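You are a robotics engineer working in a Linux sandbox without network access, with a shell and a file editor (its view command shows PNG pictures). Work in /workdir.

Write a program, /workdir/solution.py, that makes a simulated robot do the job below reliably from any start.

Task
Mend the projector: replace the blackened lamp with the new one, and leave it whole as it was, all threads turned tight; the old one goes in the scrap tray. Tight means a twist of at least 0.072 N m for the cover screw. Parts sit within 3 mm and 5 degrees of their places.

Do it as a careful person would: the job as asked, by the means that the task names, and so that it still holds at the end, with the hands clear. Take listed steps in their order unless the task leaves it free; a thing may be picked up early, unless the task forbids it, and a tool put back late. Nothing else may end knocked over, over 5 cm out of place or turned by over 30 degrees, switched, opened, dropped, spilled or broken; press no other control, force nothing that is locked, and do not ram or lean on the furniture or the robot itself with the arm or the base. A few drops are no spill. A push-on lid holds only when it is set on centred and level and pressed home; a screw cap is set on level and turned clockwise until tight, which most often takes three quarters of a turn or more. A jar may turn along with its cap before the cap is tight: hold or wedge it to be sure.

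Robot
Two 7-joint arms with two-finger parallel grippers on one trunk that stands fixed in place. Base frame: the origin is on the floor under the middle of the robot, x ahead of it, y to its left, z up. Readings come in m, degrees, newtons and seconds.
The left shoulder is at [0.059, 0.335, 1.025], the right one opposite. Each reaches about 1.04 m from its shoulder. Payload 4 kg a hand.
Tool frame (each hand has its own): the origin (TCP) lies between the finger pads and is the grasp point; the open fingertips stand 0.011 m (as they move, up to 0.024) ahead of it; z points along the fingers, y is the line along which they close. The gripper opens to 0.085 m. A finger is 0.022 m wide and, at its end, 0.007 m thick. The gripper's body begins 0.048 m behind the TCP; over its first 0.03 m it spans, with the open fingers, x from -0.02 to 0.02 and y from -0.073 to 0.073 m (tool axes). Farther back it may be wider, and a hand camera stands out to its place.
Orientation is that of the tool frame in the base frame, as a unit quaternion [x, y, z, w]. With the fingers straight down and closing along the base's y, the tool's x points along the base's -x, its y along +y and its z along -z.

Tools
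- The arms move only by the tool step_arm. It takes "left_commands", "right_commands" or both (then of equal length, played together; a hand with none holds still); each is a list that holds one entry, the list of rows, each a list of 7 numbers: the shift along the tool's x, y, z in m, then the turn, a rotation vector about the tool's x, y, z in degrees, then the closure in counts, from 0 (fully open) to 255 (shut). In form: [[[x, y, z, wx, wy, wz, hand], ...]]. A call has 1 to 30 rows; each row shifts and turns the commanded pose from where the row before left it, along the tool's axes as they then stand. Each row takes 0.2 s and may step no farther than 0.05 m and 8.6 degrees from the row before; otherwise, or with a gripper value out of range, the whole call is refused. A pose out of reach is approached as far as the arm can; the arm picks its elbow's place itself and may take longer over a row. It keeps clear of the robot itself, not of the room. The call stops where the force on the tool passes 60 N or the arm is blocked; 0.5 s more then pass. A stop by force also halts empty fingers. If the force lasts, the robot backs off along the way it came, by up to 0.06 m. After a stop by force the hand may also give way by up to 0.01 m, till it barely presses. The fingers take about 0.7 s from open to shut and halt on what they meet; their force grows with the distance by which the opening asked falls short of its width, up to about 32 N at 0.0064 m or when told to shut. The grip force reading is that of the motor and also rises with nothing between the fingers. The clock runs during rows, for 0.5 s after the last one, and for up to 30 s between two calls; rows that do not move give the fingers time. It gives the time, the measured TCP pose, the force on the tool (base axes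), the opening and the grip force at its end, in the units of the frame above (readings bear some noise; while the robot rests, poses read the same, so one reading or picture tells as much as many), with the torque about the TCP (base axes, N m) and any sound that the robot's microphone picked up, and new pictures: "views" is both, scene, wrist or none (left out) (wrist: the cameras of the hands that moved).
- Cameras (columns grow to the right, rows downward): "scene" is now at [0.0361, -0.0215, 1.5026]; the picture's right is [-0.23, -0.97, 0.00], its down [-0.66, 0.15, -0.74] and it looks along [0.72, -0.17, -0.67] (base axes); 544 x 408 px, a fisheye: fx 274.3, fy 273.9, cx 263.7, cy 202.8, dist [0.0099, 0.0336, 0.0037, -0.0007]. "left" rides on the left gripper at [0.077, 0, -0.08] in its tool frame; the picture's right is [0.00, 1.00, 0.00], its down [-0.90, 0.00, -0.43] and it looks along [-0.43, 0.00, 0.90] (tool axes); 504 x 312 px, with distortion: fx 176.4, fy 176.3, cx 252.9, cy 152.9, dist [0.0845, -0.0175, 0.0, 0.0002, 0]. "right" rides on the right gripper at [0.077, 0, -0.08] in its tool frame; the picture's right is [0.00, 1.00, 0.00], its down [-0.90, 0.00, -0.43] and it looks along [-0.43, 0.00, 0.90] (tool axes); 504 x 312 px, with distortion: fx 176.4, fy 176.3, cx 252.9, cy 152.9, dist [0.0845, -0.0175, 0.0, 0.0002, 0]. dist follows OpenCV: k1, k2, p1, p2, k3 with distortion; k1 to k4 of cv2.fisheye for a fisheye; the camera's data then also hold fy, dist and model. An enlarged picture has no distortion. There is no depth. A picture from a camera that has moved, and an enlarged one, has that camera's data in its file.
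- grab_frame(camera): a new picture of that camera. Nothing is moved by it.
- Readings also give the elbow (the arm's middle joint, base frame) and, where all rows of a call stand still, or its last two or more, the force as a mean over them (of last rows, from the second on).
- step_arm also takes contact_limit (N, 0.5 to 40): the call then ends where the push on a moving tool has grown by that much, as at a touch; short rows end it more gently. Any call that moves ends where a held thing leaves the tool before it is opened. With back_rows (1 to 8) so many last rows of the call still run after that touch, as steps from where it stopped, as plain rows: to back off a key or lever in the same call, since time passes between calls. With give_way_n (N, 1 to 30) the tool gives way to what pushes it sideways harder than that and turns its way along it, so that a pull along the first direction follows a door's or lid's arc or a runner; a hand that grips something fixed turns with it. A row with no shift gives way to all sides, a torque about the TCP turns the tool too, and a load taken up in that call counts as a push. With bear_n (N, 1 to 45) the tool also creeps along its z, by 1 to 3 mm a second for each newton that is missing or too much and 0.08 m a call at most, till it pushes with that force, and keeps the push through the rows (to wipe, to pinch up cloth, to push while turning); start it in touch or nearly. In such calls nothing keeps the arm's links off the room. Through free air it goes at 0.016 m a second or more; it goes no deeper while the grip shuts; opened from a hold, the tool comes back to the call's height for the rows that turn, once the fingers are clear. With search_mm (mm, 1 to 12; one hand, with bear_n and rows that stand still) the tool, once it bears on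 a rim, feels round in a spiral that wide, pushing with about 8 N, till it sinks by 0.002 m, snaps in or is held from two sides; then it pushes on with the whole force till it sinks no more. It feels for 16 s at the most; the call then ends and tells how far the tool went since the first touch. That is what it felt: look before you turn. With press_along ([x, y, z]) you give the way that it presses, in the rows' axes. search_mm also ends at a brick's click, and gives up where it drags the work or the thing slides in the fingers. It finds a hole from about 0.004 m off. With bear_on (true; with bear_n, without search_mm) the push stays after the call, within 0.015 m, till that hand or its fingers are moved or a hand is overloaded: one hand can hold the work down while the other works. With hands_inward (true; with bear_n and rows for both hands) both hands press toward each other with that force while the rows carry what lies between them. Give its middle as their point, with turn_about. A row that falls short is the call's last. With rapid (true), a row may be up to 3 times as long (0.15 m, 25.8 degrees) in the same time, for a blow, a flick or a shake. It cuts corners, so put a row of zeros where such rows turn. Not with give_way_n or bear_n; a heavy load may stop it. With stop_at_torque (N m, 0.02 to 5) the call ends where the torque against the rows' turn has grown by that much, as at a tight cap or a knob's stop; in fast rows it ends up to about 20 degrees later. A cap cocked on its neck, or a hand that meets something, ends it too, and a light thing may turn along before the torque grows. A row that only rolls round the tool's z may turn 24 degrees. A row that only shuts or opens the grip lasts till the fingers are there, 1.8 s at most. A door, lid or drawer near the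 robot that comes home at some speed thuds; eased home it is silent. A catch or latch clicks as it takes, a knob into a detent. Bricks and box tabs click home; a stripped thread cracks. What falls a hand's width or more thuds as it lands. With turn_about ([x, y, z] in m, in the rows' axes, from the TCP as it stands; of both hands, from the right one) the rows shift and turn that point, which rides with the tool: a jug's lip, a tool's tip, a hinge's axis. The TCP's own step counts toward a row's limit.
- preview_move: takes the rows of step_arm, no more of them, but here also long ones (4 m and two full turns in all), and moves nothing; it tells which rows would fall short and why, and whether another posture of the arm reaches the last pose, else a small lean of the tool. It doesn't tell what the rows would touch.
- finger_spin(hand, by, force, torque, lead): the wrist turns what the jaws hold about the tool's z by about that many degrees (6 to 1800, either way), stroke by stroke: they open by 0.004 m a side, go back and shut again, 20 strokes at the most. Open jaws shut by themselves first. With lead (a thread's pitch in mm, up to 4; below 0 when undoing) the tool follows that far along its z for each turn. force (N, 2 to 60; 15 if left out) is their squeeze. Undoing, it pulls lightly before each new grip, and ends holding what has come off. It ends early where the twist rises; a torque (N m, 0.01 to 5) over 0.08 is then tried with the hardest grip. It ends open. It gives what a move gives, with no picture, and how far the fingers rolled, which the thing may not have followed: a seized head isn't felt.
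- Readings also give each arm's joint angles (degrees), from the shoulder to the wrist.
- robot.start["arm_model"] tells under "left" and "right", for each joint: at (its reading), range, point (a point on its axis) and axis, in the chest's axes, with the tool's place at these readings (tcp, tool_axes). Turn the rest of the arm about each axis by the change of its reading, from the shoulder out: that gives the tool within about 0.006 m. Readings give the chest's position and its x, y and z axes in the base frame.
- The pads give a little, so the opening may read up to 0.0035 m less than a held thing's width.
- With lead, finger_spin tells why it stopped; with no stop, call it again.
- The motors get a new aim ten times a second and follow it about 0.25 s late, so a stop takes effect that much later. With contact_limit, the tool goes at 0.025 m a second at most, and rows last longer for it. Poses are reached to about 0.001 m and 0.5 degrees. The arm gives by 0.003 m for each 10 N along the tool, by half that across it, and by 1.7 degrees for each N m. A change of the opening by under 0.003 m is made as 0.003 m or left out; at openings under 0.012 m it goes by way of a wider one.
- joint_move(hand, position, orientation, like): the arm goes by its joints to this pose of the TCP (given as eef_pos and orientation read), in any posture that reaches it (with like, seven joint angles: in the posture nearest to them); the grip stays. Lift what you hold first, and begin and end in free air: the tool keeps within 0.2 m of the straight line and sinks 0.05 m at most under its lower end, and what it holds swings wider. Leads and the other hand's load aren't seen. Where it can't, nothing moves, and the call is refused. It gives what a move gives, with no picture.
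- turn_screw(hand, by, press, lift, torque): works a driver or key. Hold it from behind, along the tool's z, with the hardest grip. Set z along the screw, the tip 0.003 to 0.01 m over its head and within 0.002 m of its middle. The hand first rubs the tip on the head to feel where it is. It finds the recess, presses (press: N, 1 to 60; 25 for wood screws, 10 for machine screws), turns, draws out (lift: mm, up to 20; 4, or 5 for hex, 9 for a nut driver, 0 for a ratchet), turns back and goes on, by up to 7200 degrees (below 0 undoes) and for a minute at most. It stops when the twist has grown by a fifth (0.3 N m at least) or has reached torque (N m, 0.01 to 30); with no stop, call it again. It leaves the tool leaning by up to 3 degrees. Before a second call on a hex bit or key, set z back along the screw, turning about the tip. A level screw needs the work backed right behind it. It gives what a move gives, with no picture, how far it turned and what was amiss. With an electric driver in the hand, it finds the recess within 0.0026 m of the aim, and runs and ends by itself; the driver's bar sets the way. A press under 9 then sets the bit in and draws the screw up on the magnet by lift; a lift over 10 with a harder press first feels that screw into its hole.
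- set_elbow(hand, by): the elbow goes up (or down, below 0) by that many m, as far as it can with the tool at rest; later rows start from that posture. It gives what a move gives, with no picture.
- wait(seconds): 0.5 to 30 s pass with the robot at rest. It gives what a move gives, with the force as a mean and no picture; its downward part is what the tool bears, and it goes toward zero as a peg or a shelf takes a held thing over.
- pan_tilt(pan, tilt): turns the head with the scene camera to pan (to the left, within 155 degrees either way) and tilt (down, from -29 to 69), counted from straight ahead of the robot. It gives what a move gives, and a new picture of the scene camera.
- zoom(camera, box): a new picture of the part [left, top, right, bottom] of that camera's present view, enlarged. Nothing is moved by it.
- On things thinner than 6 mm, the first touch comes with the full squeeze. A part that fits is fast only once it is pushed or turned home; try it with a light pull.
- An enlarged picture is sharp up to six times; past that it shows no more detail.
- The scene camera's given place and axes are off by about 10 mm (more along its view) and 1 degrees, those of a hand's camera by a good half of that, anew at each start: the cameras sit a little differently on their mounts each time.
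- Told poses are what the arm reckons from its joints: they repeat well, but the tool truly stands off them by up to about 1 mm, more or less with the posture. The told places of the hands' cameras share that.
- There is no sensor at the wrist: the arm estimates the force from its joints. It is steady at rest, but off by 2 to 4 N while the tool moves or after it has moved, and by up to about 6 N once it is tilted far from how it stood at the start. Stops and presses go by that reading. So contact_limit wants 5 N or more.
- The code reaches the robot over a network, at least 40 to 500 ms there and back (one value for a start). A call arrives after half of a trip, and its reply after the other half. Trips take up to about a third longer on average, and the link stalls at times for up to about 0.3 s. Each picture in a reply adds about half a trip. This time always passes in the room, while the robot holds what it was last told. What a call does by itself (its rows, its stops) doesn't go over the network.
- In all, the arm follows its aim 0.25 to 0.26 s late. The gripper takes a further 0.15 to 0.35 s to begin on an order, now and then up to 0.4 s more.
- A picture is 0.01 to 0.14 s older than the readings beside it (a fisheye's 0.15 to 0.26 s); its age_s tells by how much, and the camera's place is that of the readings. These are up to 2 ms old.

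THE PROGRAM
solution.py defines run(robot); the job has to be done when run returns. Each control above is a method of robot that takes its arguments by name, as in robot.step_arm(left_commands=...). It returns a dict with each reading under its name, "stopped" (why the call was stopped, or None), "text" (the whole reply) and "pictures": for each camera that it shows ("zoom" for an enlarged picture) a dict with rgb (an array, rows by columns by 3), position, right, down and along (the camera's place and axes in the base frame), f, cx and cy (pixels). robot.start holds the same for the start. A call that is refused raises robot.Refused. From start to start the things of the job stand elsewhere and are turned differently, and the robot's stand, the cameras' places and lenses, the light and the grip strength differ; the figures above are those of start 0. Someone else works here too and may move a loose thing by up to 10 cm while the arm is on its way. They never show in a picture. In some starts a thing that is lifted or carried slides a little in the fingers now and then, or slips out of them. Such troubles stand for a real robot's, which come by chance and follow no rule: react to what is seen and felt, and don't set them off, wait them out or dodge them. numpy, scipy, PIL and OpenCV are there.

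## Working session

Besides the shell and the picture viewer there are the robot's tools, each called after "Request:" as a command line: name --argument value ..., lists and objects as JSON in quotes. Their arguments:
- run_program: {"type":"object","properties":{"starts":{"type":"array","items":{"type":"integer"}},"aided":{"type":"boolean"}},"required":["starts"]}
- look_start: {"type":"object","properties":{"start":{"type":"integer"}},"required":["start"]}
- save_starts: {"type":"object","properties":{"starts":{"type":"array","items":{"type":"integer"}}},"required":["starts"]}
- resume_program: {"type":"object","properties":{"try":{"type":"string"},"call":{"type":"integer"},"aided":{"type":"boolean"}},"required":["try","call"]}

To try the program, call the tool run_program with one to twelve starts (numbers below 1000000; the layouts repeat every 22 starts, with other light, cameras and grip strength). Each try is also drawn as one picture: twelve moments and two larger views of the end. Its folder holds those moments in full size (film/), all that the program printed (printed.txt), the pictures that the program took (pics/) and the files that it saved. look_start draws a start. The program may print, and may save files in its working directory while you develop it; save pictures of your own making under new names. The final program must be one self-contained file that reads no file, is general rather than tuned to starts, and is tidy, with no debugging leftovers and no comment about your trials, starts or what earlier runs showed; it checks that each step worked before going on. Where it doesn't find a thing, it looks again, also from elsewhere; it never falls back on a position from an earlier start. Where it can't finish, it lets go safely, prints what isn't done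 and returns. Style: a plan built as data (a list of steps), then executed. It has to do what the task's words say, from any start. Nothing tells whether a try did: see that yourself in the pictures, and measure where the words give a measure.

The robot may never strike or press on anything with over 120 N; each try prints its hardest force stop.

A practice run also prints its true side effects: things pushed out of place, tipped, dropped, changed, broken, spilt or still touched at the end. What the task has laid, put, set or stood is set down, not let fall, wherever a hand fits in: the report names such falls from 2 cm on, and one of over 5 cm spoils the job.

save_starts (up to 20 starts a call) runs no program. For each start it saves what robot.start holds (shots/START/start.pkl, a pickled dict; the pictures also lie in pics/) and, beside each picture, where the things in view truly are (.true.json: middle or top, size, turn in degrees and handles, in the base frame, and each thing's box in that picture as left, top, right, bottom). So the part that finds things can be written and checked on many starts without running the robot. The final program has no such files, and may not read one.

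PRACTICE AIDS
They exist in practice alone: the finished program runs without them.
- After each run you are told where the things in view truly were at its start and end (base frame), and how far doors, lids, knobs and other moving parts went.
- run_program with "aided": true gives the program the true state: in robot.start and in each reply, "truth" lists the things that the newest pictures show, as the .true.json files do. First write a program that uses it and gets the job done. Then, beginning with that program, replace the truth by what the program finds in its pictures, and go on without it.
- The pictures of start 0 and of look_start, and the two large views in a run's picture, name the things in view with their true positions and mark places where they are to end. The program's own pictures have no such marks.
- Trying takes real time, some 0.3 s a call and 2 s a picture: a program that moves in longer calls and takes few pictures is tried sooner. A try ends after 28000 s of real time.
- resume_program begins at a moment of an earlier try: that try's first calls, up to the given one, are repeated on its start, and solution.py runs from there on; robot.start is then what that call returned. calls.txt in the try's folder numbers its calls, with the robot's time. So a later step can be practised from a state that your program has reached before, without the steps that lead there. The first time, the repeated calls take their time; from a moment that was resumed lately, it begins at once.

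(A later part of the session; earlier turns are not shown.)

```bash
cd /workdir && wc -l src/* dev/* && cat src/00_head* src/10_parts*
```

```text
   107 src/00_head.py
   152 src/10_parts.py
   189 src/20_vision.py
   225 src/30_arm.py
   376 src/40_bench.py
   234 src/50_job.py
    48 src/60_plan.py
    22 dev/ana.py
    39 dev/ba.py
    78 dev/base.py
     1 dev/cal0.npy
    16 dev/cal028.pkl
    16 dev/e1.py
    16 dev/e10.py
    22 dev/e11.py
    18 dev/e12.py
    22 dev/e13.py
    16 dev/e14.py
    26 dev/e15.py
    10 dev/e16.py
    11 dev/e17.py
    11 dev/e18.py
    11 dev/e19.py
    16 dev/e2.py
    31 dev/e20.py
    22 dev/e21.py
    23 dev/e3.py
    14 dev/e4.py
    28 dev/e5.py
    18 dev/e6.py
    21 dev/e7.py
    21 dev/e8.py
    28 dev/e9.py
     5 dev/ed.py
     7 dev/fing.npz
    59 dev/fing.py
    16 dev/h1.py
    12 dev/h2.py
     8 dev/h3.py
   102 dev/hooks.py
    27 dev/kin.py
    42 dev/mod.py
    39 dev/off.py
    18 dev/t1.py
    27 dev/t2.py
    19 dev/t3.py
    25 dev/t4.py
    27 dev/t5.py
  2321 total
"""Replace the projector's blackened lamp with the new one.

Everything is found with the two hand cameras, by matching the outlines of the known parts.  The stubby
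screwdriver breaks the cover screws loose and gives them their last, tight turn; the fingers spin them out and in.
While they are loose, the screws ride in the holes of the cover.

Lengths are in metres and angles in degrees.  A pose is a 4 x 4 matrix, in the base frame unless said otherwise.
"""
from collections import namedtuple
from functools import lru_cache
from itertools import product

import cv2
import numpy as np
from scipy.linalg import block_diag
from scipy.ndimage import map_coordinates
from scipy.spatial import ConvexHull
from scipy.spatial.transform import Rotation


class Trouble(Exception):
    """A step did not work."""


# ---------------------------------------------------------------------------------------------------- geometry

X, Y, Z = np.eye(3)
MM = 0.001


def frame(position=(0, 0, 0), axes=np.eye(3)):
    pose = np.eye(4)
    pose[:3, :3], pose[:3, 3] = axes, position
    return pose


def turn(vector):
    """The pose that turns by a rotation vector."""
    return frame(axes=Rotation.from_rotvec(vector, degrees=True).as_matrix())


def turn_of(pose):
    return Rotation.from_matrix(pose[:3, :3]).as_rotvec(degrees=True)


def turned_about(pose, point, vector):
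    return frame(point) @ turn(vector) @ frame(-np.asarray(point)) @ pose


def shifted(pose, by):
    return frame(by) @ pose


def inverse(pose):
    return np.linalg.inv(pose)


def apply(pose, points):
    return np.asarray(points) @ pose[:3, :3].T + pose[:3, 3]


def unit(vector):
    return vector / (np.linalg.norm(vector, axis=-1, keepdims=True) + 1e-12)


def distance(a, b):
    return float(np.linalg.norm(np.subtract(a, b)))


def angle_between(a, b):
    return np.degrees(np.arccos(np.clip(np.sum(unit(a) * unit(b), axis=-1), -1, 1)))


def swing_between(a, b):
    """The least rotation vector that takes direction a to direction b."""
    return unit(np.cross(a, b)) * angle_between(a, b)


def bearing(vector):
    return np.degrees(np.arctan2(vector[1], vector[0]))


def wrapped(angle, period=360):
    return (angle + period / 2) % period - period / 2


def pointing(heading, tilt=0, roll=0):
    """A hand that points down, leans by tilt towards heading and is rolled; unrolled, its camera trails."""
    return frame(axes=Rotation.from_euler("ZYZ", [heading, 180 - tilt, roll], degrees=True).as_matrix())


def gap_between(a, b):
    """How far apart two boxes are at least; each is given by its eight corners."""
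    sides_a, sides_b = unit(a[[1, 2, 4]] - a[0]), unit(b[[1, 2, 4]] - b[0])
    axes = np.vstack([sides_a, sides_b, unit(np.cross(sides_a[:, None], sides_b).reshape(9, 3))])
    a, b = a @ axes.T, b @ axes.T
    return np.maximum(a.min(axis=0) - b.max(axis=0), b.min(axis=0) - a.max(axis=0)).max()


def freedom(shifts, turns, axes=np.eye(3)):
    """How far a pose may be off: in millimetres along each axis, and in degrees about it."""
    return block_diag(axes * shifts * MM, axes * np.radians(turns))


def is_near(pose, other, within, degrees):
    error = inverse(pose) @ other
    return np.linalg.norm(error[:3, 3]) < within and np.linalg.norm(turn_of(error)) < degrees


# ---------------------------------------------------------------------------------------------------- the parts

# A tint is a mix of red, green and blue that is higher on a shape than round it.
DARK, LIGHT = (-.33, -.33, -.33), (.33, .33, .33)
RED, AMBER, BLUE, STEEL = (.8, -1, 0), (.4, 0, -.9), (-1, -.4, 1.2), (1.3, 0, -1)
ANY, HIDES = None, ()  # any edge will do; the shape only hides others


class Shape:
    """A convex body or patch, or a single edge with the tint on its right.  Its points are given in millimetres."""

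    def __init__(self, points, tint):
        self.points, self.tint = MM * np.array(points, float), tint
        self.box = np.array(list(product(*zip(self.points.min(axis=0), self.points.max(axis=0)))))
        self.solid = np.linalg.matrix_rank(self.points - self.points[0], 1e-6) == 3
        if self.solid:
            self.faces = np.unique(ConvexHull(self.points).equations.round(7), axis=0) + [0, 0, 0, 0.1 * MM]

    def hides(self, eye, points):
        if not self.solid:
            return np.zeros(len(points), bool)
        start, end = self.faces @ np.append(eye, 1), points @ self.faces[:, :3].T + self.faces[:, 3]
        crossing = start / (start - end + 1e-15)
        enters = np.where(start > 0, np.where(end < 0, crossing, 1), 0).max(axis=1)
        return enters < np.where((start <= 0) & (end > 0), crossing, 1).min(axis=1)


def in_sight(eye, points, in_the_way):
    """Which of the points can be seen past the (shapes, pose) pairs."""
    seen = np.ones(len(points), bool)
    for shapes, pose in in_the_way:
        back = inverse(pose)
        local_eye, local_points = apply(back, eye), apply(back, points)
        for shape in shapes:
            seen &= ~shape.hides(local_eye, local_points)
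    return seen


def lathe(profile, tint, at=(0, 0), squareness=2):
    """A body round the z axis, from (height, radius) pairs."""
    angles = np.linspace(0, 2 * np.pi, 32, endpoint=False)
    ring = np.stack([np.cos(angles), np.sin(angles)], axis=1)
    ring = ring / np.linalg.norm(ring, squareness, axis=1, keepdims=True)
    return Shape([(*(at + radius * way), height) for height, radius in profile for way in ring], tint)


def block(xs, ys, zs, tint=HIDES):
    return Shape(list(product(xs, ys, zs)), tint)


def finger_edges(*edges):
    return [Shape(ends, DARK) for a, b in edges for ends in ([a, b], np.multiply([b, a], [1, -1, 1]))]


def middle_of(shapes):
    corners = np.vstack([shape.box for shape in shapes])
    return (corners.min(axis=0) + corners.max(axis=0)) / 2


# The open fingers as their own camera sees them, in the tool frame.
FINGER_RIMS = finger_edges(
    [(9.56, -49.3, 9.38), (9.56, -43.7, 9.38)], [(6, -42.5, 11), (-5, -42.5, 11)],
    [(-10.91, -42.5, 3), (-10.91, -42.5, -24)], [(-10.91, -43.5, -26.25), (-10.91, -46, -26.25)],
    [(7, -55.77, -22), (7, -55.77, -11)], [(7, -68.44, -33.77), (7, -62.34, -31.56)])
FINGER_SEAMS = finger_edges(
    [(10.91, -43.95, -23), (10.91, -43.95, 4)], [(10.91, -48.9, -26.36), (10.91, -45.1, -26.36)],
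    [(10.91, -49.05, -8), (10.91, -49.05, -24)])

# The projector and all that sits in it share one frame: on the deck, under the middle of the lamp; the lens is to -x.
DECK_HEIGHT, COVER_SKIRT, COVER_TOP, HEAD_HEIGHT = 0.0672, 0.0047, 0.0763, 0.0035
POSTS = [(36.5, 15), (-36.5, -15)]
GATE = block((-73, -66), (-52, 52), (-5, 73))
PROJECTOR = [
    block((-136, 58), (-58, 58), (-57, -5), BLUE), block((-132, -73), (-30, 30), (-5, 59), BLUE), GATE,
    block((-179, -132), (-19, 19), (15, 53), DARK), lathe([(0, 15.1), (12.9, 15.1)], HIDES),
    *[lathe([(0, 4.5), (72, 4.5)], HIDES, at) for at in POSTS]]
DECK = [
    block((-45.4, 45.4), (-23, 23), [0], STEEL), lathe([(12.9, 15.1)], ANY), lathe([(12.9, 8.4)], DARK),
    *[lathe([(72, 4.5)], ANY, at) for at in POSTS], *[shape for shape in PROJECTOR if shape.tint is HIDES]]
COVER = [
    block((-49.9, 49.9), (-27, 27), (-4.7, 76.3), ANY),
    *[block((x - 1.48, x + 1.48), (-16.9, 16.9), [76.3], DARK) for x in 7.755 * np.arange(-2.5, 3)],
    *[block((-33.6, 33.6), [y], (z - 1.6, z + 1.6), DARK) for y in (-27, 27) for z in 42.2 + 8 * np.arange(-2, 3)]]
SHIELD = [lathe([(0, 19.5), (17.5, 19.5)], DARK), lathe([(17.5, 19.5), (44.6, 19.5)], ANY),
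          lathe([(44.6, 19.5), (65.7, 19.5), (66, 18.3)], DARK)]
LAMP_ENDS = [lathe([(0, 6.2), (0.6, 7.75), (16.1, 7.75)], AMBER),
             lathe([(48.9, 12.35), (52.7, 12.35), (55.5, 9.2), (57, 3)], ANY)]
BULB = [(16.1, 9.7), (19.1, 12.35), (48.9, 12.35)]
TRAY = [Shape([(sx * x, sy * y, z) for x, y in ((70, 45), (65, 50)) for sx, sy, z in product((-1, 1), (-1, 1), (0, 25))],
              RED)]
LEAFLET = [block((-150, 150), (-210, 210), (-5, 0), LIGHT)]

# The screwdriver, from its tip along z, and the four lands between the slots in a screw's head.
DRIVER = [
    lathe([(0, 1), (1.5, 2.2), (3.4, 2.9), (15.4, 2.9)], DARK), lathe([(15.4, 2.8), (42.5, 2.8)], HIDES),
    lathe([(42.5, 7), (43.8, 12.3), (45.5, 13.7), (54, 12.6)], RED, squareness=2.4),
    lathe([(54, 12.6), (63.3, 16.7), (77.9, 17.4), (88.9, 16.3)], DARK, squareness=2.4),
    lathe([(88.9, 16.3), (90, 14.6), (92.9, 8.8), (95.4, 1)], RED, squareness=2.4)]
CROSS = [Shape([(sx * x, sy * y, 0) for x, y in ((.65, .65), (2.75, .65), (2.4, 1.5), (2, 2), (1.5, 2.4), (.65, 2.75))],
               ANY) for sx, sy in product((-1, 1), (-1, 1))]

# How a thing can rest: its pose over the table, and the turns about the vertical that make it look different.
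Stance = namedtuple("Stance", "pose turns")
# How it is gripped: its width, the height on its axis where the pads go, the fingertips' least distance from what
# it rests on, the directions of the hand's camera from its axis, and the hand's leans, best first.
Hold = namedtuple("Hold", "width height floor_gap headings leans")


def resting(height, turns, pitch=0):
    return Stance(frame(height * Z) @ turn(pitch * Y), turns)


class Part:
    def __init__(self, name, shapes, stances, hold=None):
        self.name, self.shapes, self.stances, self.hold = name, shapes, stances, hold
        self.middle = middle_of(shapes)
        self.radius = max(np.linalg.norm(shape.points - self.middle, axis=1).max() for shape in shapes)
        self.pose = None  # while it is not known, or the part is in a hand
        self.origin = None  # where it was last picked up

    @property
    def centre(self):
        return apply(self.pose, self.middle)

    def poses_at(self, spot):
        """The ways in which it can rest on a spot of the table, the least turned first."""
        yaw = 0 if self.pose is None else yaw_of(self.pose)
        return [frame(spot) @ turn((yaw + extra) * Z) @ shifted(pose, -apply(pose, self.middle) * [1, 1, 0])
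                for pose, turns in self.stances for extra in turns]

    def is_round(self, pose):
        return is_upright(pose) and len(self.stances[0].turns) == 1

    def slack(self, pose):
        """How far a match may shift and turn it while it rests.  Only a large part's size tells its height well."""
        return freedom((10, 10, 4 if self.radius > 0.1 else 1.5), (0, 0, 0 if self.is_round(pose) else 5))

    def boxes(self, pose):
        return [apply(pose, shape.box) for shape in self.shapes if shape.solid]

    def share_in_sight(self, pose, eye, in_the_way):
        return in_sight(eye, np.vstack(self.boxes(pose)), in_the_way).mean()


def yaw_of(pose):
    return bearing(pose[:3, 1]) - 90


def is_upright(pose):
    return pose[2, 2] > 0.95
```

```bash
cd /workdir && cat src/20_vision* src/30_arm*
```

```text
# ---------------------------------------------------------------------------------------------------- vision

Match = namedtuple("Match", "pose score")
FAINT_EDGE = 0.012  # a slope of brightness, per pixel, that grain alone can give


class View:
    """An undistorted picture, with the poses of its camera and of the hand that took it."""

    def __init__(self, picture, hand, mount):
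        self.hand, self.camera = hand, hand @ mount
        self.eye, self.axes = self.camera[:3, 3], self.camera[:3, :3]
        self.f, self.centre = picture["f"], complex(picture["cx"], picture["cy"])
        self.rgb = picture["rgb"].astype(np.float32) / max(picture["rgb"].mean(), 1)
        self.slopes, self.in_the_way = {}, []

    def project(self, points):
        """Pixels as complex numbers: column + 1j * row."""
        local = (np.asarray(points) - self.eye) @ self.axes
        return self.f * (local[..., 0] + 1j * local[..., 1]) / np.maximum(local[..., 2], MM) + self.centre

    def ray(self, pixel):
        offset = (pixel - self.centre) / self.f
        return unit(self.axes @ [offset.real, offset.imag, 1])

    def shows(self, pixels, margin=0):
        rows, columns = self.rgb.shape[:2]
        return ((pixels.real >= margin) & (pixels.real <= columns - 1 - margin)
                & (pixels.imag >= margin) & (pixels.imag <= rows - 1 - margin))

    def scale(self, point):
        """Pixels per metre at that point."""
        return self.f / max((point - self.eye) @ self.axes[:, 2], MM)

    def slope(self, tint, blur):
        """The way and steepness in which a tint falls off; for tint None, any change, with its angle doubled."""
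        if (tint, blur) not in self.slopes:
            image = cv2.GaussianBlur(self.rgb if tint is None else self.rgb @ np.float32(tint), (0, 0), blur)
            fall = -(cv2.Sobel(image, -1, 1, 0) + 1j * cv2.Sobel(image, -1, 0, 1)) / 8
            if tint is None:
                square = (fall ** 2).mean(axis=2)
                fall = square / np.sqrt(np.abs(square) + 1e-12)
            self.slopes[tint, blur] = fall.astype(np.complex64)
        return self.slopes[tint, blur]

    def edges(self, tint, blur):
        """The slope, with all clear edges made equally steep."""
        if (tint, -blur) not in self.slopes:
            fall = self.slope(tint, blur)
            self.slopes[tint, -blur] = fall / np.hypot(np.abs(fall), np.float32(FAINT_EDGE / blur))
        return self.slopes[tint, -blur]


def best(matches):
    return max(matches, key=lambda match: match.score, default=Match(None, -1))


def ranked(matches):
    return sorted(matches, key=lambda match: -match.score)


def pick_up_pixels(image, pixels):
    return map_coordinates(image, [pixels.imag, pixels.real], order=1)


def outline(view, shapes, pose, spacing):
    """For each tint: points along the visible outline of its shapes, with their pixels and outward normals."""
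    tints, points, normals = [], [], []
    for shape in shapes:
        if shape.tint is HIDES:
            continue
        corners = view.project(apply(pose, shape.points))
        hull = cv2.convexHull(np.float32([corners.real, corners.imag]).T.copy(), returnPoints=False)[:, 0]
        loop = np.array([0, 1]) if len(corners) == 2 else np.append(hull, hull[0])
        run = np.append(0, np.cumsum(np.abs(np.diff(corners[loop]))))
        area = abs(np.sum(corners[loop[:-1]].conj() * corners[loop[1:]]).imag) / 2
        if len(corners) > 2 and not shape.solid and area < 1.7 * run[-1]:
            continue  # a patch too thin to be made out
        count = int(np.clip(run[-1] / spacing, 3, 80))
        at = np.interp((np.arange(count) + 0.5) * run[-1] / count, run, np.arange(len(loop)))
        side = np.minimum(at.astype(int), len(loop) - 2)
        a, b, share = loop[side], loop[side + 1], (at - side)[:, None]
        tints += [shape.tint] * count
        points.append(apply(pose, shape.points[a] * (1 - share) + shape.points[b] * share))
        normals.append(-1j * np.exp(1j * np.angle(corners[b] - corners[a])))
    if not tints:
        return []
    points, normals = np.vstack(points), np.concatenate(normals)
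    seen = in_sight(view.eye, points, [*view.in_the_way, (shapes, pose)])
    groups = {tint: seen & [tint == other for other in tints] for tint in dict.fromkeys(tints)}
    return [(tint, points[group], view.project(points[group]), normals[group])
            for tint, group in groups.items() if group.any()]


def agreement(slope, normals, tint):
    return (slope * np.conj(normals if tint else normals ** 2)).real


def score(view, shapes, pose):
    """How well the picture's edges run along the outline: 0 by chance, 1 at best."""
    votes = [agreement(pick_up_pixels(view.edges(tint, 1.2), pixels), normals, tint)[view.shows(pixels, 2)]
             for tint, _, pixels, normals in outline(view, shapes, pose, 3)]
    votes = np.concatenate(votes + [[]])
    return float(votes.sum() / max(len(votes), 25))


def slide(view, shapes, pose, reach, blur, normal=Z):
    """The best match that is found by shifting the pose up to reach, in a plane with that normal."""
    middle = apply(pose, middle_of(shapes))
    span = int(reach * view.scale(middle)) + 2
    rows, columns = view.rgb.shape[:2]
    votes, count = np.zeros((2 * span + 1, 2 * span + 1), np.float32), 0
    for tint, _, pixels, normals in outline(view, shapes, pose, 2.5 * blur):
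        edges = view.edges(tint, blur)
        count += len(pixels)
        for pixel, weight in zip(np.round(pixels), np.conj(normals if tint else normals ** 2).astype(np.complex64)):
            top, left = int(pixel.imag) - span, int(pixel.real) - span
            r0, r1, c0, c1 = max(top, 0), min(top + 2 * span + 1, rows), max(left, 0), min(left + 2 * span + 1, columns)
            if r0 < r1 and c0 < c1:
                votes[r0 - top:r1 - top, c0 - left:c1 - left] += (edges[r0:r1, c0:c1] * weight).real
    row, column = np.unravel_index(votes.argmax(), votes.shape)
    ray = view.ray(view.project(middle) + complex(column - span, row - span))
    moved = view.eye + ray * ((middle - view.eye) @ normal) / (ray @ normal)
    return Match(shifted(pose, moved - middle), float(votes.max()) / max(count, 15))


def fit(views, shapes, pose, slack, reaches=(6, 4, 3, 2, 1.5), pivot=None):
    """Draw the outline onto the nearest edges, looking for them less far in each round."""
    moved = np.zeros(6)
    for reach in reaches:
        about = apply(pose, middle_of(shapes)) if pivot is None else pivot
        steps = np.arange(-reach - 0.5, reach + 0.6, 0.5)
        levers, gaps = [np.zeros((0, 6))], [np.zeros(0)]
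        for view in views:
            for tint, points, pixels, normals in outline(view, shapes, pose, 4):
                line = pixels[:, None] + steps * normals[:, None]
                steep = agreement(pick_up_pixels(view.slope(tint, 1.2), line), normals[:, None], tint)
                peak = steep[:, 1:-1].argmax(axis=1) + 1
                before, best, after = (steep[np.arange(len(peak)), peak + k] for k in (-1, 0, 1))
                gap = steps[peak] + 0.25 * (before - after) / np.minimum(before - 2 * best + after, -1e-9)
                good = (best > FAINT_EDGE) & (best >= np.maximum(before, after)) & view.shows(pixels, reach + 2)
                offset = (pixels - view.centre) / view.f
                push = np.stack([normals.real, normals.imag, -(offset * np.conj(normals)).real], axis=1) @ view.axes.T
                push *= (view.f / np.maximum((points - view.eye) @ view.axes[:, 2], MM))[:, None]
                levers.append(np.hstack([push, np.cross(points - about, push)])[good] @ slack)
                gaps.append(gap[good])
        levers, gaps, step = np.vstack(levers), np.concatenate(gaps), np.zeros(6)
        for _ in range(5):
            weights = 1 / (1 + (3 * (gaps - levers @ step) / reach) ** 2)
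            step = np.linalg.solve((levers.T * weights) @ levers + np.eye(6), (levers.T * weights) @ gaps - moved)
        moved += step
        shift, spin = np.split(slack @ step, 2)
        pose = shifted(turned_about(pose, about, np.degrees(spin)), shift)
    return Match(pose, float(np.mean([score(view, shapes, pose) for view in views])))


def locate(view, shapes, guesses, reach, slack):
    """The best match within reach of one of the guesses, the likeliest first; slack gives a pose's freedom."""
    blur = float(np.clip(round(1.5 * MM * view.scale(guesses[0][:3, 3])), 1, 3))
    rough = ranked(slide(view, shapes, guess, reach, blur) for guess in guesses)
    return best(fit([view], shapes, pose, slack(pose)) for pose in [guesses[0]] + [match.pose for match in rough[:3]])


def spots_round(centre, radius, spacing):
    ticks = spacing * np.arange(-int(radius / spacing), int(radius / spacing) + 1)
    return centre + np.dstack([*np.meshgrid(ticks, ticks), np.zeros((len(ticks),) * 2)])


def sightings(views, part, centre, radius):
    """Rough matches for a part that rests within radius of a spot, best first.  The last view is the widest."""
    spacing, found = max(part.radius, 0.07), []
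    for spot in spots_round(centre, radius + spacing / 2, spacing).reshape(-1, 3):
        poses = part.poses_at(spot)
        middle = apply(poses[0], part.middle)
        margins = [(part.radius + spacing / 2) * view.scale(middle) for view in views[:-1]] + [0]
        view = next((v for v, margin in zip(views, margins) if v.shows(v.project(middle), margin)), None)
        if view and distance(spot, centre) < radius + spacing / 2 and part.share_in_sight(
                poses[0], view.eye, view.in_the_way) > 0.3:
            blur = float(np.clip(round(0.06 * part.radius * view.scale(middle)), 1, 3))
            hidden, view.in_the_way = view.in_the_way, []
            found += [(view, match) for match in ranked(slide(view, part.shapes, pose, 0.6 * spacing, blur)
                                                        for pose in poses)[:2]]
            view.in_the_way = hidden
    found.sort(key=lambda pair: -pair[1].score)
    distinct = []
    for match in ranked(fit([view], part.shapes, m.pose, part.slack(m.pose), (8, 6, 4, 3, 2)) for view, m in found[:12]):
        if all(distance(match.pose[:3, 3], other.pose[:3, 3]) > 0.012 for other in distinct):
            distinct.append(match)
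    return distinct


# ---------------------------------------------------------------------------------------------------- the arms

UPPER_ARM, FOREARM, WRIST_TO_TCP, LONGEST_REACH = 0.4207, 0.3144, 0.3095, 0.727
EASY_JOINTS = [-25, 20, -15, 80, 5, 80, 150]
CAMERA_MOUNT = frame((0.077, 0, -0.08)) @ turn(-25.5 * Y) @ turn(90 * Z)
FULL_OPENING, OPENING_PER_COUNT = 0.0853, 0.0003345
HAND = [block((-20, 20), (-73, 73), (-110, -48)), block((-48, 48), (-48, 48), (-310, -78)),
        block((48, 97), (-20, 20), (-170, -62))]

Posture = namedtuple("Posture", "reach lean bend twist")


def fingertips_ahead(opening):
    """How far the fingertips stand ahead of the TCP: they swing forward as they close."""
    return np.sqrt(0.05715 ** 2 - (opening / 2 - 0.0062) ** 2) - 0.0331


@lru_cache
def fingers(opening):
    inner, tip = opening / 2 / MM, fingertips_ahead(opening) / MM
    return [shape for side in (-1, 1) for shape in (
        block((-11, 11), (side * inner, side * (inner + 8)), (tip - 21, tip)),
        block((-11, 11), (side * inner, side * (inner + 14)), (tip - 39, tip - 21)),
        block((-15, 15), (side * inner, side * (inner + 28)), (-48, tip - 39)))]


def roll_between(start, goal):
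    swung = turn(swing_between(start[:3, 2], goal[:3, 2])) @ start
    return turn_of(inverse(swung) @ goal)[2]


def line(start, goal, step, full_turns=0):
    """Poses along the straight way to the goal; the hand rolls the shortest way, and so many full turns more."""
    swing, roll = swing_between(start[:3, 2], goal[:3, 2]), roll_between(start, goal) + 360 * full_turns
    way = goal[:3, 3] - start[:3, 3]
    count = 1 + int(max(np.linalg.norm(way) / step, np.hypot(np.linalg.norm(swing), roll) / 8))
    return [shifted(turned_about(start, start[:3, 3], share * swing), share * way) @ turn(share * roll * Z)
            for share in np.arange(1, count + 1) / count]


def arc(start, point, angle, step):
    """Poses along a turn about the vertical through a point."""
    count = 1 + int(abs(angle) / step)
    return [turned_about(start, point, angle * share * Z) for share in np.arange(1, count + 1) / count]


class Arm:
    def __init__(self, robot, name, side):
        self.robot, self.name, self.side = robot, name, side
        self.shoulder = np.array([0.059, 0.335 * side, 1.025])
        self.lens, self.mount = robot.start["pictures"][name], CAMERA_MOUNT
        self.closure = 0
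        self.held = self.grip = None  # the part in the fingers, and its pose in the tool frame
        self.read(robot.start)

    def read(self, reply):
        axes = Rotation.from_quat(reply[self.name + "_orientation"]).as_matrix()
        self.pose = frame(reply[self.name + "_eef_pos"], axes)
        self.opening = reply[self.name + "_gripper_width"]
        self.joints = reply[self.name + "_joint angles"]
        self.twist = -self.side * self.joints[6]

    # What it can reach.

    def bearing_to(self, point):
        return bearing(point - self.shoulder)

    def posture(self, pose):
        """With the elbow up: how far the wrist is from the shoulder, how the upper arm leans, and the wrist's angles."""
        span = pose[:3, 3] - WRIST_TO_TCP * pose[:3, 2] - self.shoulder
        reach = np.linalg.norm(span)
        along = (FOREARM ** 2 - UPPER_ARM ** 2 + reach ** 2) / (2 * reach)
        up = unit(Z - span * span[2] / reach ** 2)
        forearm = along * span / reach - np.sqrt(max(FOREARM ** 2 - along ** 2, 0)) * up
        hinge = np.cross(forearm, pose[:3, 2]) @ pose[:3, :3]
        return Posture(reach, angle_between(span, Z) - angle_between(span, span - forearm),
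                       angle_between(forearm, pose[:3, 2]), np.degrees(np.arctan2(hinge[0], -hinge[1])))

    def strain(self, pose):
        """How near the pose is to the arm's limits: 0 is at ease, and infinity is beyond them."""
        reach, lean, bend, twist = self.posture(pose)
        shares = [(reach - 0.67) / (LONGEST_REACH - 0.67), (0.4 - reach) / 0.1, (22 - lean) / 14, (bend - 100) / 12,
                  (40 - bend) / 25, (abs(twist) - 110) / 50]
        return np.inf if max(shares) > 1 else float(np.sum(np.maximum(shares, 0) ** 2))

    def is_tangled(self):
        """Whether the shoulder or the wrist has bent over to its other side."""
        return min(self.joints[1], self.joints[5]) < 0

    def untangle(self):
        self.read(self.robot.joint_move(hand=self.name, position=self.pose[:3, 3].tolist(), like=EASY_JOINTS,
                                        orientation=Rotation.from_matrix(self.pose[:3, :3]).as_quat().tolist()))

    def drawn_in(self, pose):
        """The pose, brought towards the shoulder as far as is needed to reach it."""
        inward = unit((self.shoulder - pose[:3, 3]) * [1, 1, 0])
        for _ in range(100):
            if self.posture(pose).reach < LONGEST_REACH:
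                break
            pose = shifted(pose, 3 * MM * inward)
        return pose

    def can_follow(self, poses):
        reply = self.robot.preview_move(**{self.name + "_commands": [self.rows(poses)]})
        return "short" not in reply["text"]

    # Moving.

    def rows(self, poses):
        rows, last = [], self.pose
        for pose in poses:
            change = inverse(last) @ pose
            shift, spin = change[:3, 3].round(4), turn_of(change).round(1)
            rows.append([*shift.tolist(), *spin.tolist(), self.closure])
            last = last @ frame(shift) @ turn(spin)
        return rows

    def still(self):
        return [[0] * 6 + [self.closure]]

    def play(self, rows, **options):
        """Run the rows, and tell whether the arm was stopped on the way."""
        for first in range(0, len(rows), 30):
            reply = self.robot.step_arm(**{self.name + "_commands": [rows[first:first + 30]]}, **options)
            self.read(reply)
            if self.held and self.opening < self.held.hold.width - 0.008:
                lost, self.held = self.held, None
                raise Trouble(f"the {lost.name} slipped out of the fingers")
            if reply["stopped"]:
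                return True
        return False

    def is_at(self, goal, within, degrees):
        return is_near(self.pose, goal, within, degrees)

    def move(self, goal, full_turns=0):
        self.play(self.rows(line(self.pose, goal, 0.035, full_turns)) + self.still())
        if not self.is_at(goal, 0.006, 2):
            self.play(self.rows(line(self.pose, goal, 0.02)) + self.still())
        if not self.is_at(goal, 0.02, 6):
            raise Trouble(f"the {self.name} arm did not get where it should")

    def settle(self, goal):
        """Take out what is left of the error at the end of a move."""
        for _ in range(4):
            if self.is_at(goal, 0.4 * MM, 0.3):
                return
            self.play(self.rows(line(self.pose, goal, 0.01)) + self.still(), contact_limit=12)

    def roll_to(self, pose, way):
        """Roll the hand that way about its own axis, till it is turned like the pose."""
        angle = way * ((way * roll_between(self.pose, pose) + 10) % 360 - 10)
        count = 1 + int(abs(angle) / 23)
        self.play([[0, 0, 0, 0, 0, round(angle / count, 2), self.closure]] * count)

    def feel_to(self, goal, step=0.005, limit=10):
        """Go slowly towards the goal, and tell whether something was touched."""
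        return self.play(self.rows(line(self.pose, goal, step)), contact_limit=limit)

    def touch_down(self, depth, limit=6):
        return self.feel_to(shifted(self.pose, -depth * Z), MM, limit)

    def pressing(self, force):
        """The options that keep a downward push on the tool through a call."""
        return {"bear_n": force, "press_along": (-Z @ self.pose[:3, :3]).tolist()}

    def travel(self, goal, height):
        """Go up to the height, across and down, turning the wrist the way round that its stops allow."""
        def above(pose):
            return self.drawn_in(shifted(pose, max(height - pose[2, 3], 0) * Z))

        def full_turns():
            return round((self.twist - self.posture(above(goal)).twist - roll_between(self.pose, goal)) / 360)

        if full_turns() or not self.is_at(goal, 0.03, 20):
            if self.pose[2, 3] < height - 0.01:
                self.move(above(self.pose))
            self.move(above(goal), full_turns())
        if not self.is_at(goal, 0.003, 1):
            self.move(goal)

    def open_to(self, opening):
        closure = int(np.clip((FULL_OPENING - opening) / OPENING_PER_COUNT, 0, 255))
        if closure != self.closure:
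            self.closure = closure
            self.play(self.still())

    # Seeing.

    def picture(self, left=0, top=0, width=504):
        box = [round(left), round(top), round(left + width), min(round(top + width * 312 / 504), 312)]
        picture = self.robot.zoom(camera=self.name, box=box)["pictures"]["zoom"]
        told = Rotation.from_matrix(np.stack([picture["right"], picture["down"], picture["along"]], axis=1))
        view = View(picture, frame(self.pose[:3, 3], told.as_matrix() @ CAMERA_MOUNT[:3, :3].T), self.mount)
        view.in_the_way = [(fingers(round(self.opening, 3)), view.hand)]
        return view

    def look(self, point, radius):
        """An enlarged picture of what lies within radius of the point."""
        x, y, depth = apply(inverse(self.pose @ self.mount), point)
        depth = max(depth, 0.02)
        offset, (k1, k2) = complex(x, y) / depth, self.lens["dist"][:2]
        square = min(abs(offset), 1.5) ** 2
        pixel = complex(self.lens["cx"], self.lens["cy"]) + self.lens["f"] * offset * (1 + k1 * square + k2 * square ** 2)
        height = np.clip(2.2 * self.lens["f"] * radius / depth, 52, 312)
        width = height * 504 / 312
        return self.picture(np.clip(pixel.real - width / 2, 0, 504 - width),
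                            np.clip(pixel.imag - height / 2, 0, 312 - height), width)

    def calibrate(self):
        """Find how the camera really sits on the hand, from where it sees the open fingers."""
        self.open_to(FULL_OPENING)
        whole, *close = self.picture(), self.picture(20, 150, 252), self.picture(232, 150, 252)
        for view in [whole, *close]:
            view.in_the_way = []
        hand, along, slack = whole.hand, whole.axes[:, 2], freedom((4, 4, 4), (0.5, 0.5, 0.5))
        match = best(slide(whole, FINGER_RIMS, shifted(hand, depth * along), 0.014, 2, along)
                     for depth in np.linspace(-0.016, 0.016, 9))
        match = fit([whole], FINGER_RIMS, match.pose, slack, (8, 5, 3), whole.eye)
        match = fit(close, FINGER_RIMS + FINGER_SEAMS, match.pose, slack, pivot=whole.eye)
        if match.score < 0.7:
            raise Trouble(f"the {self.name} camera does not show its fingers clearly")
        self.mount = inverse(match.pose) @ whole.camera
```

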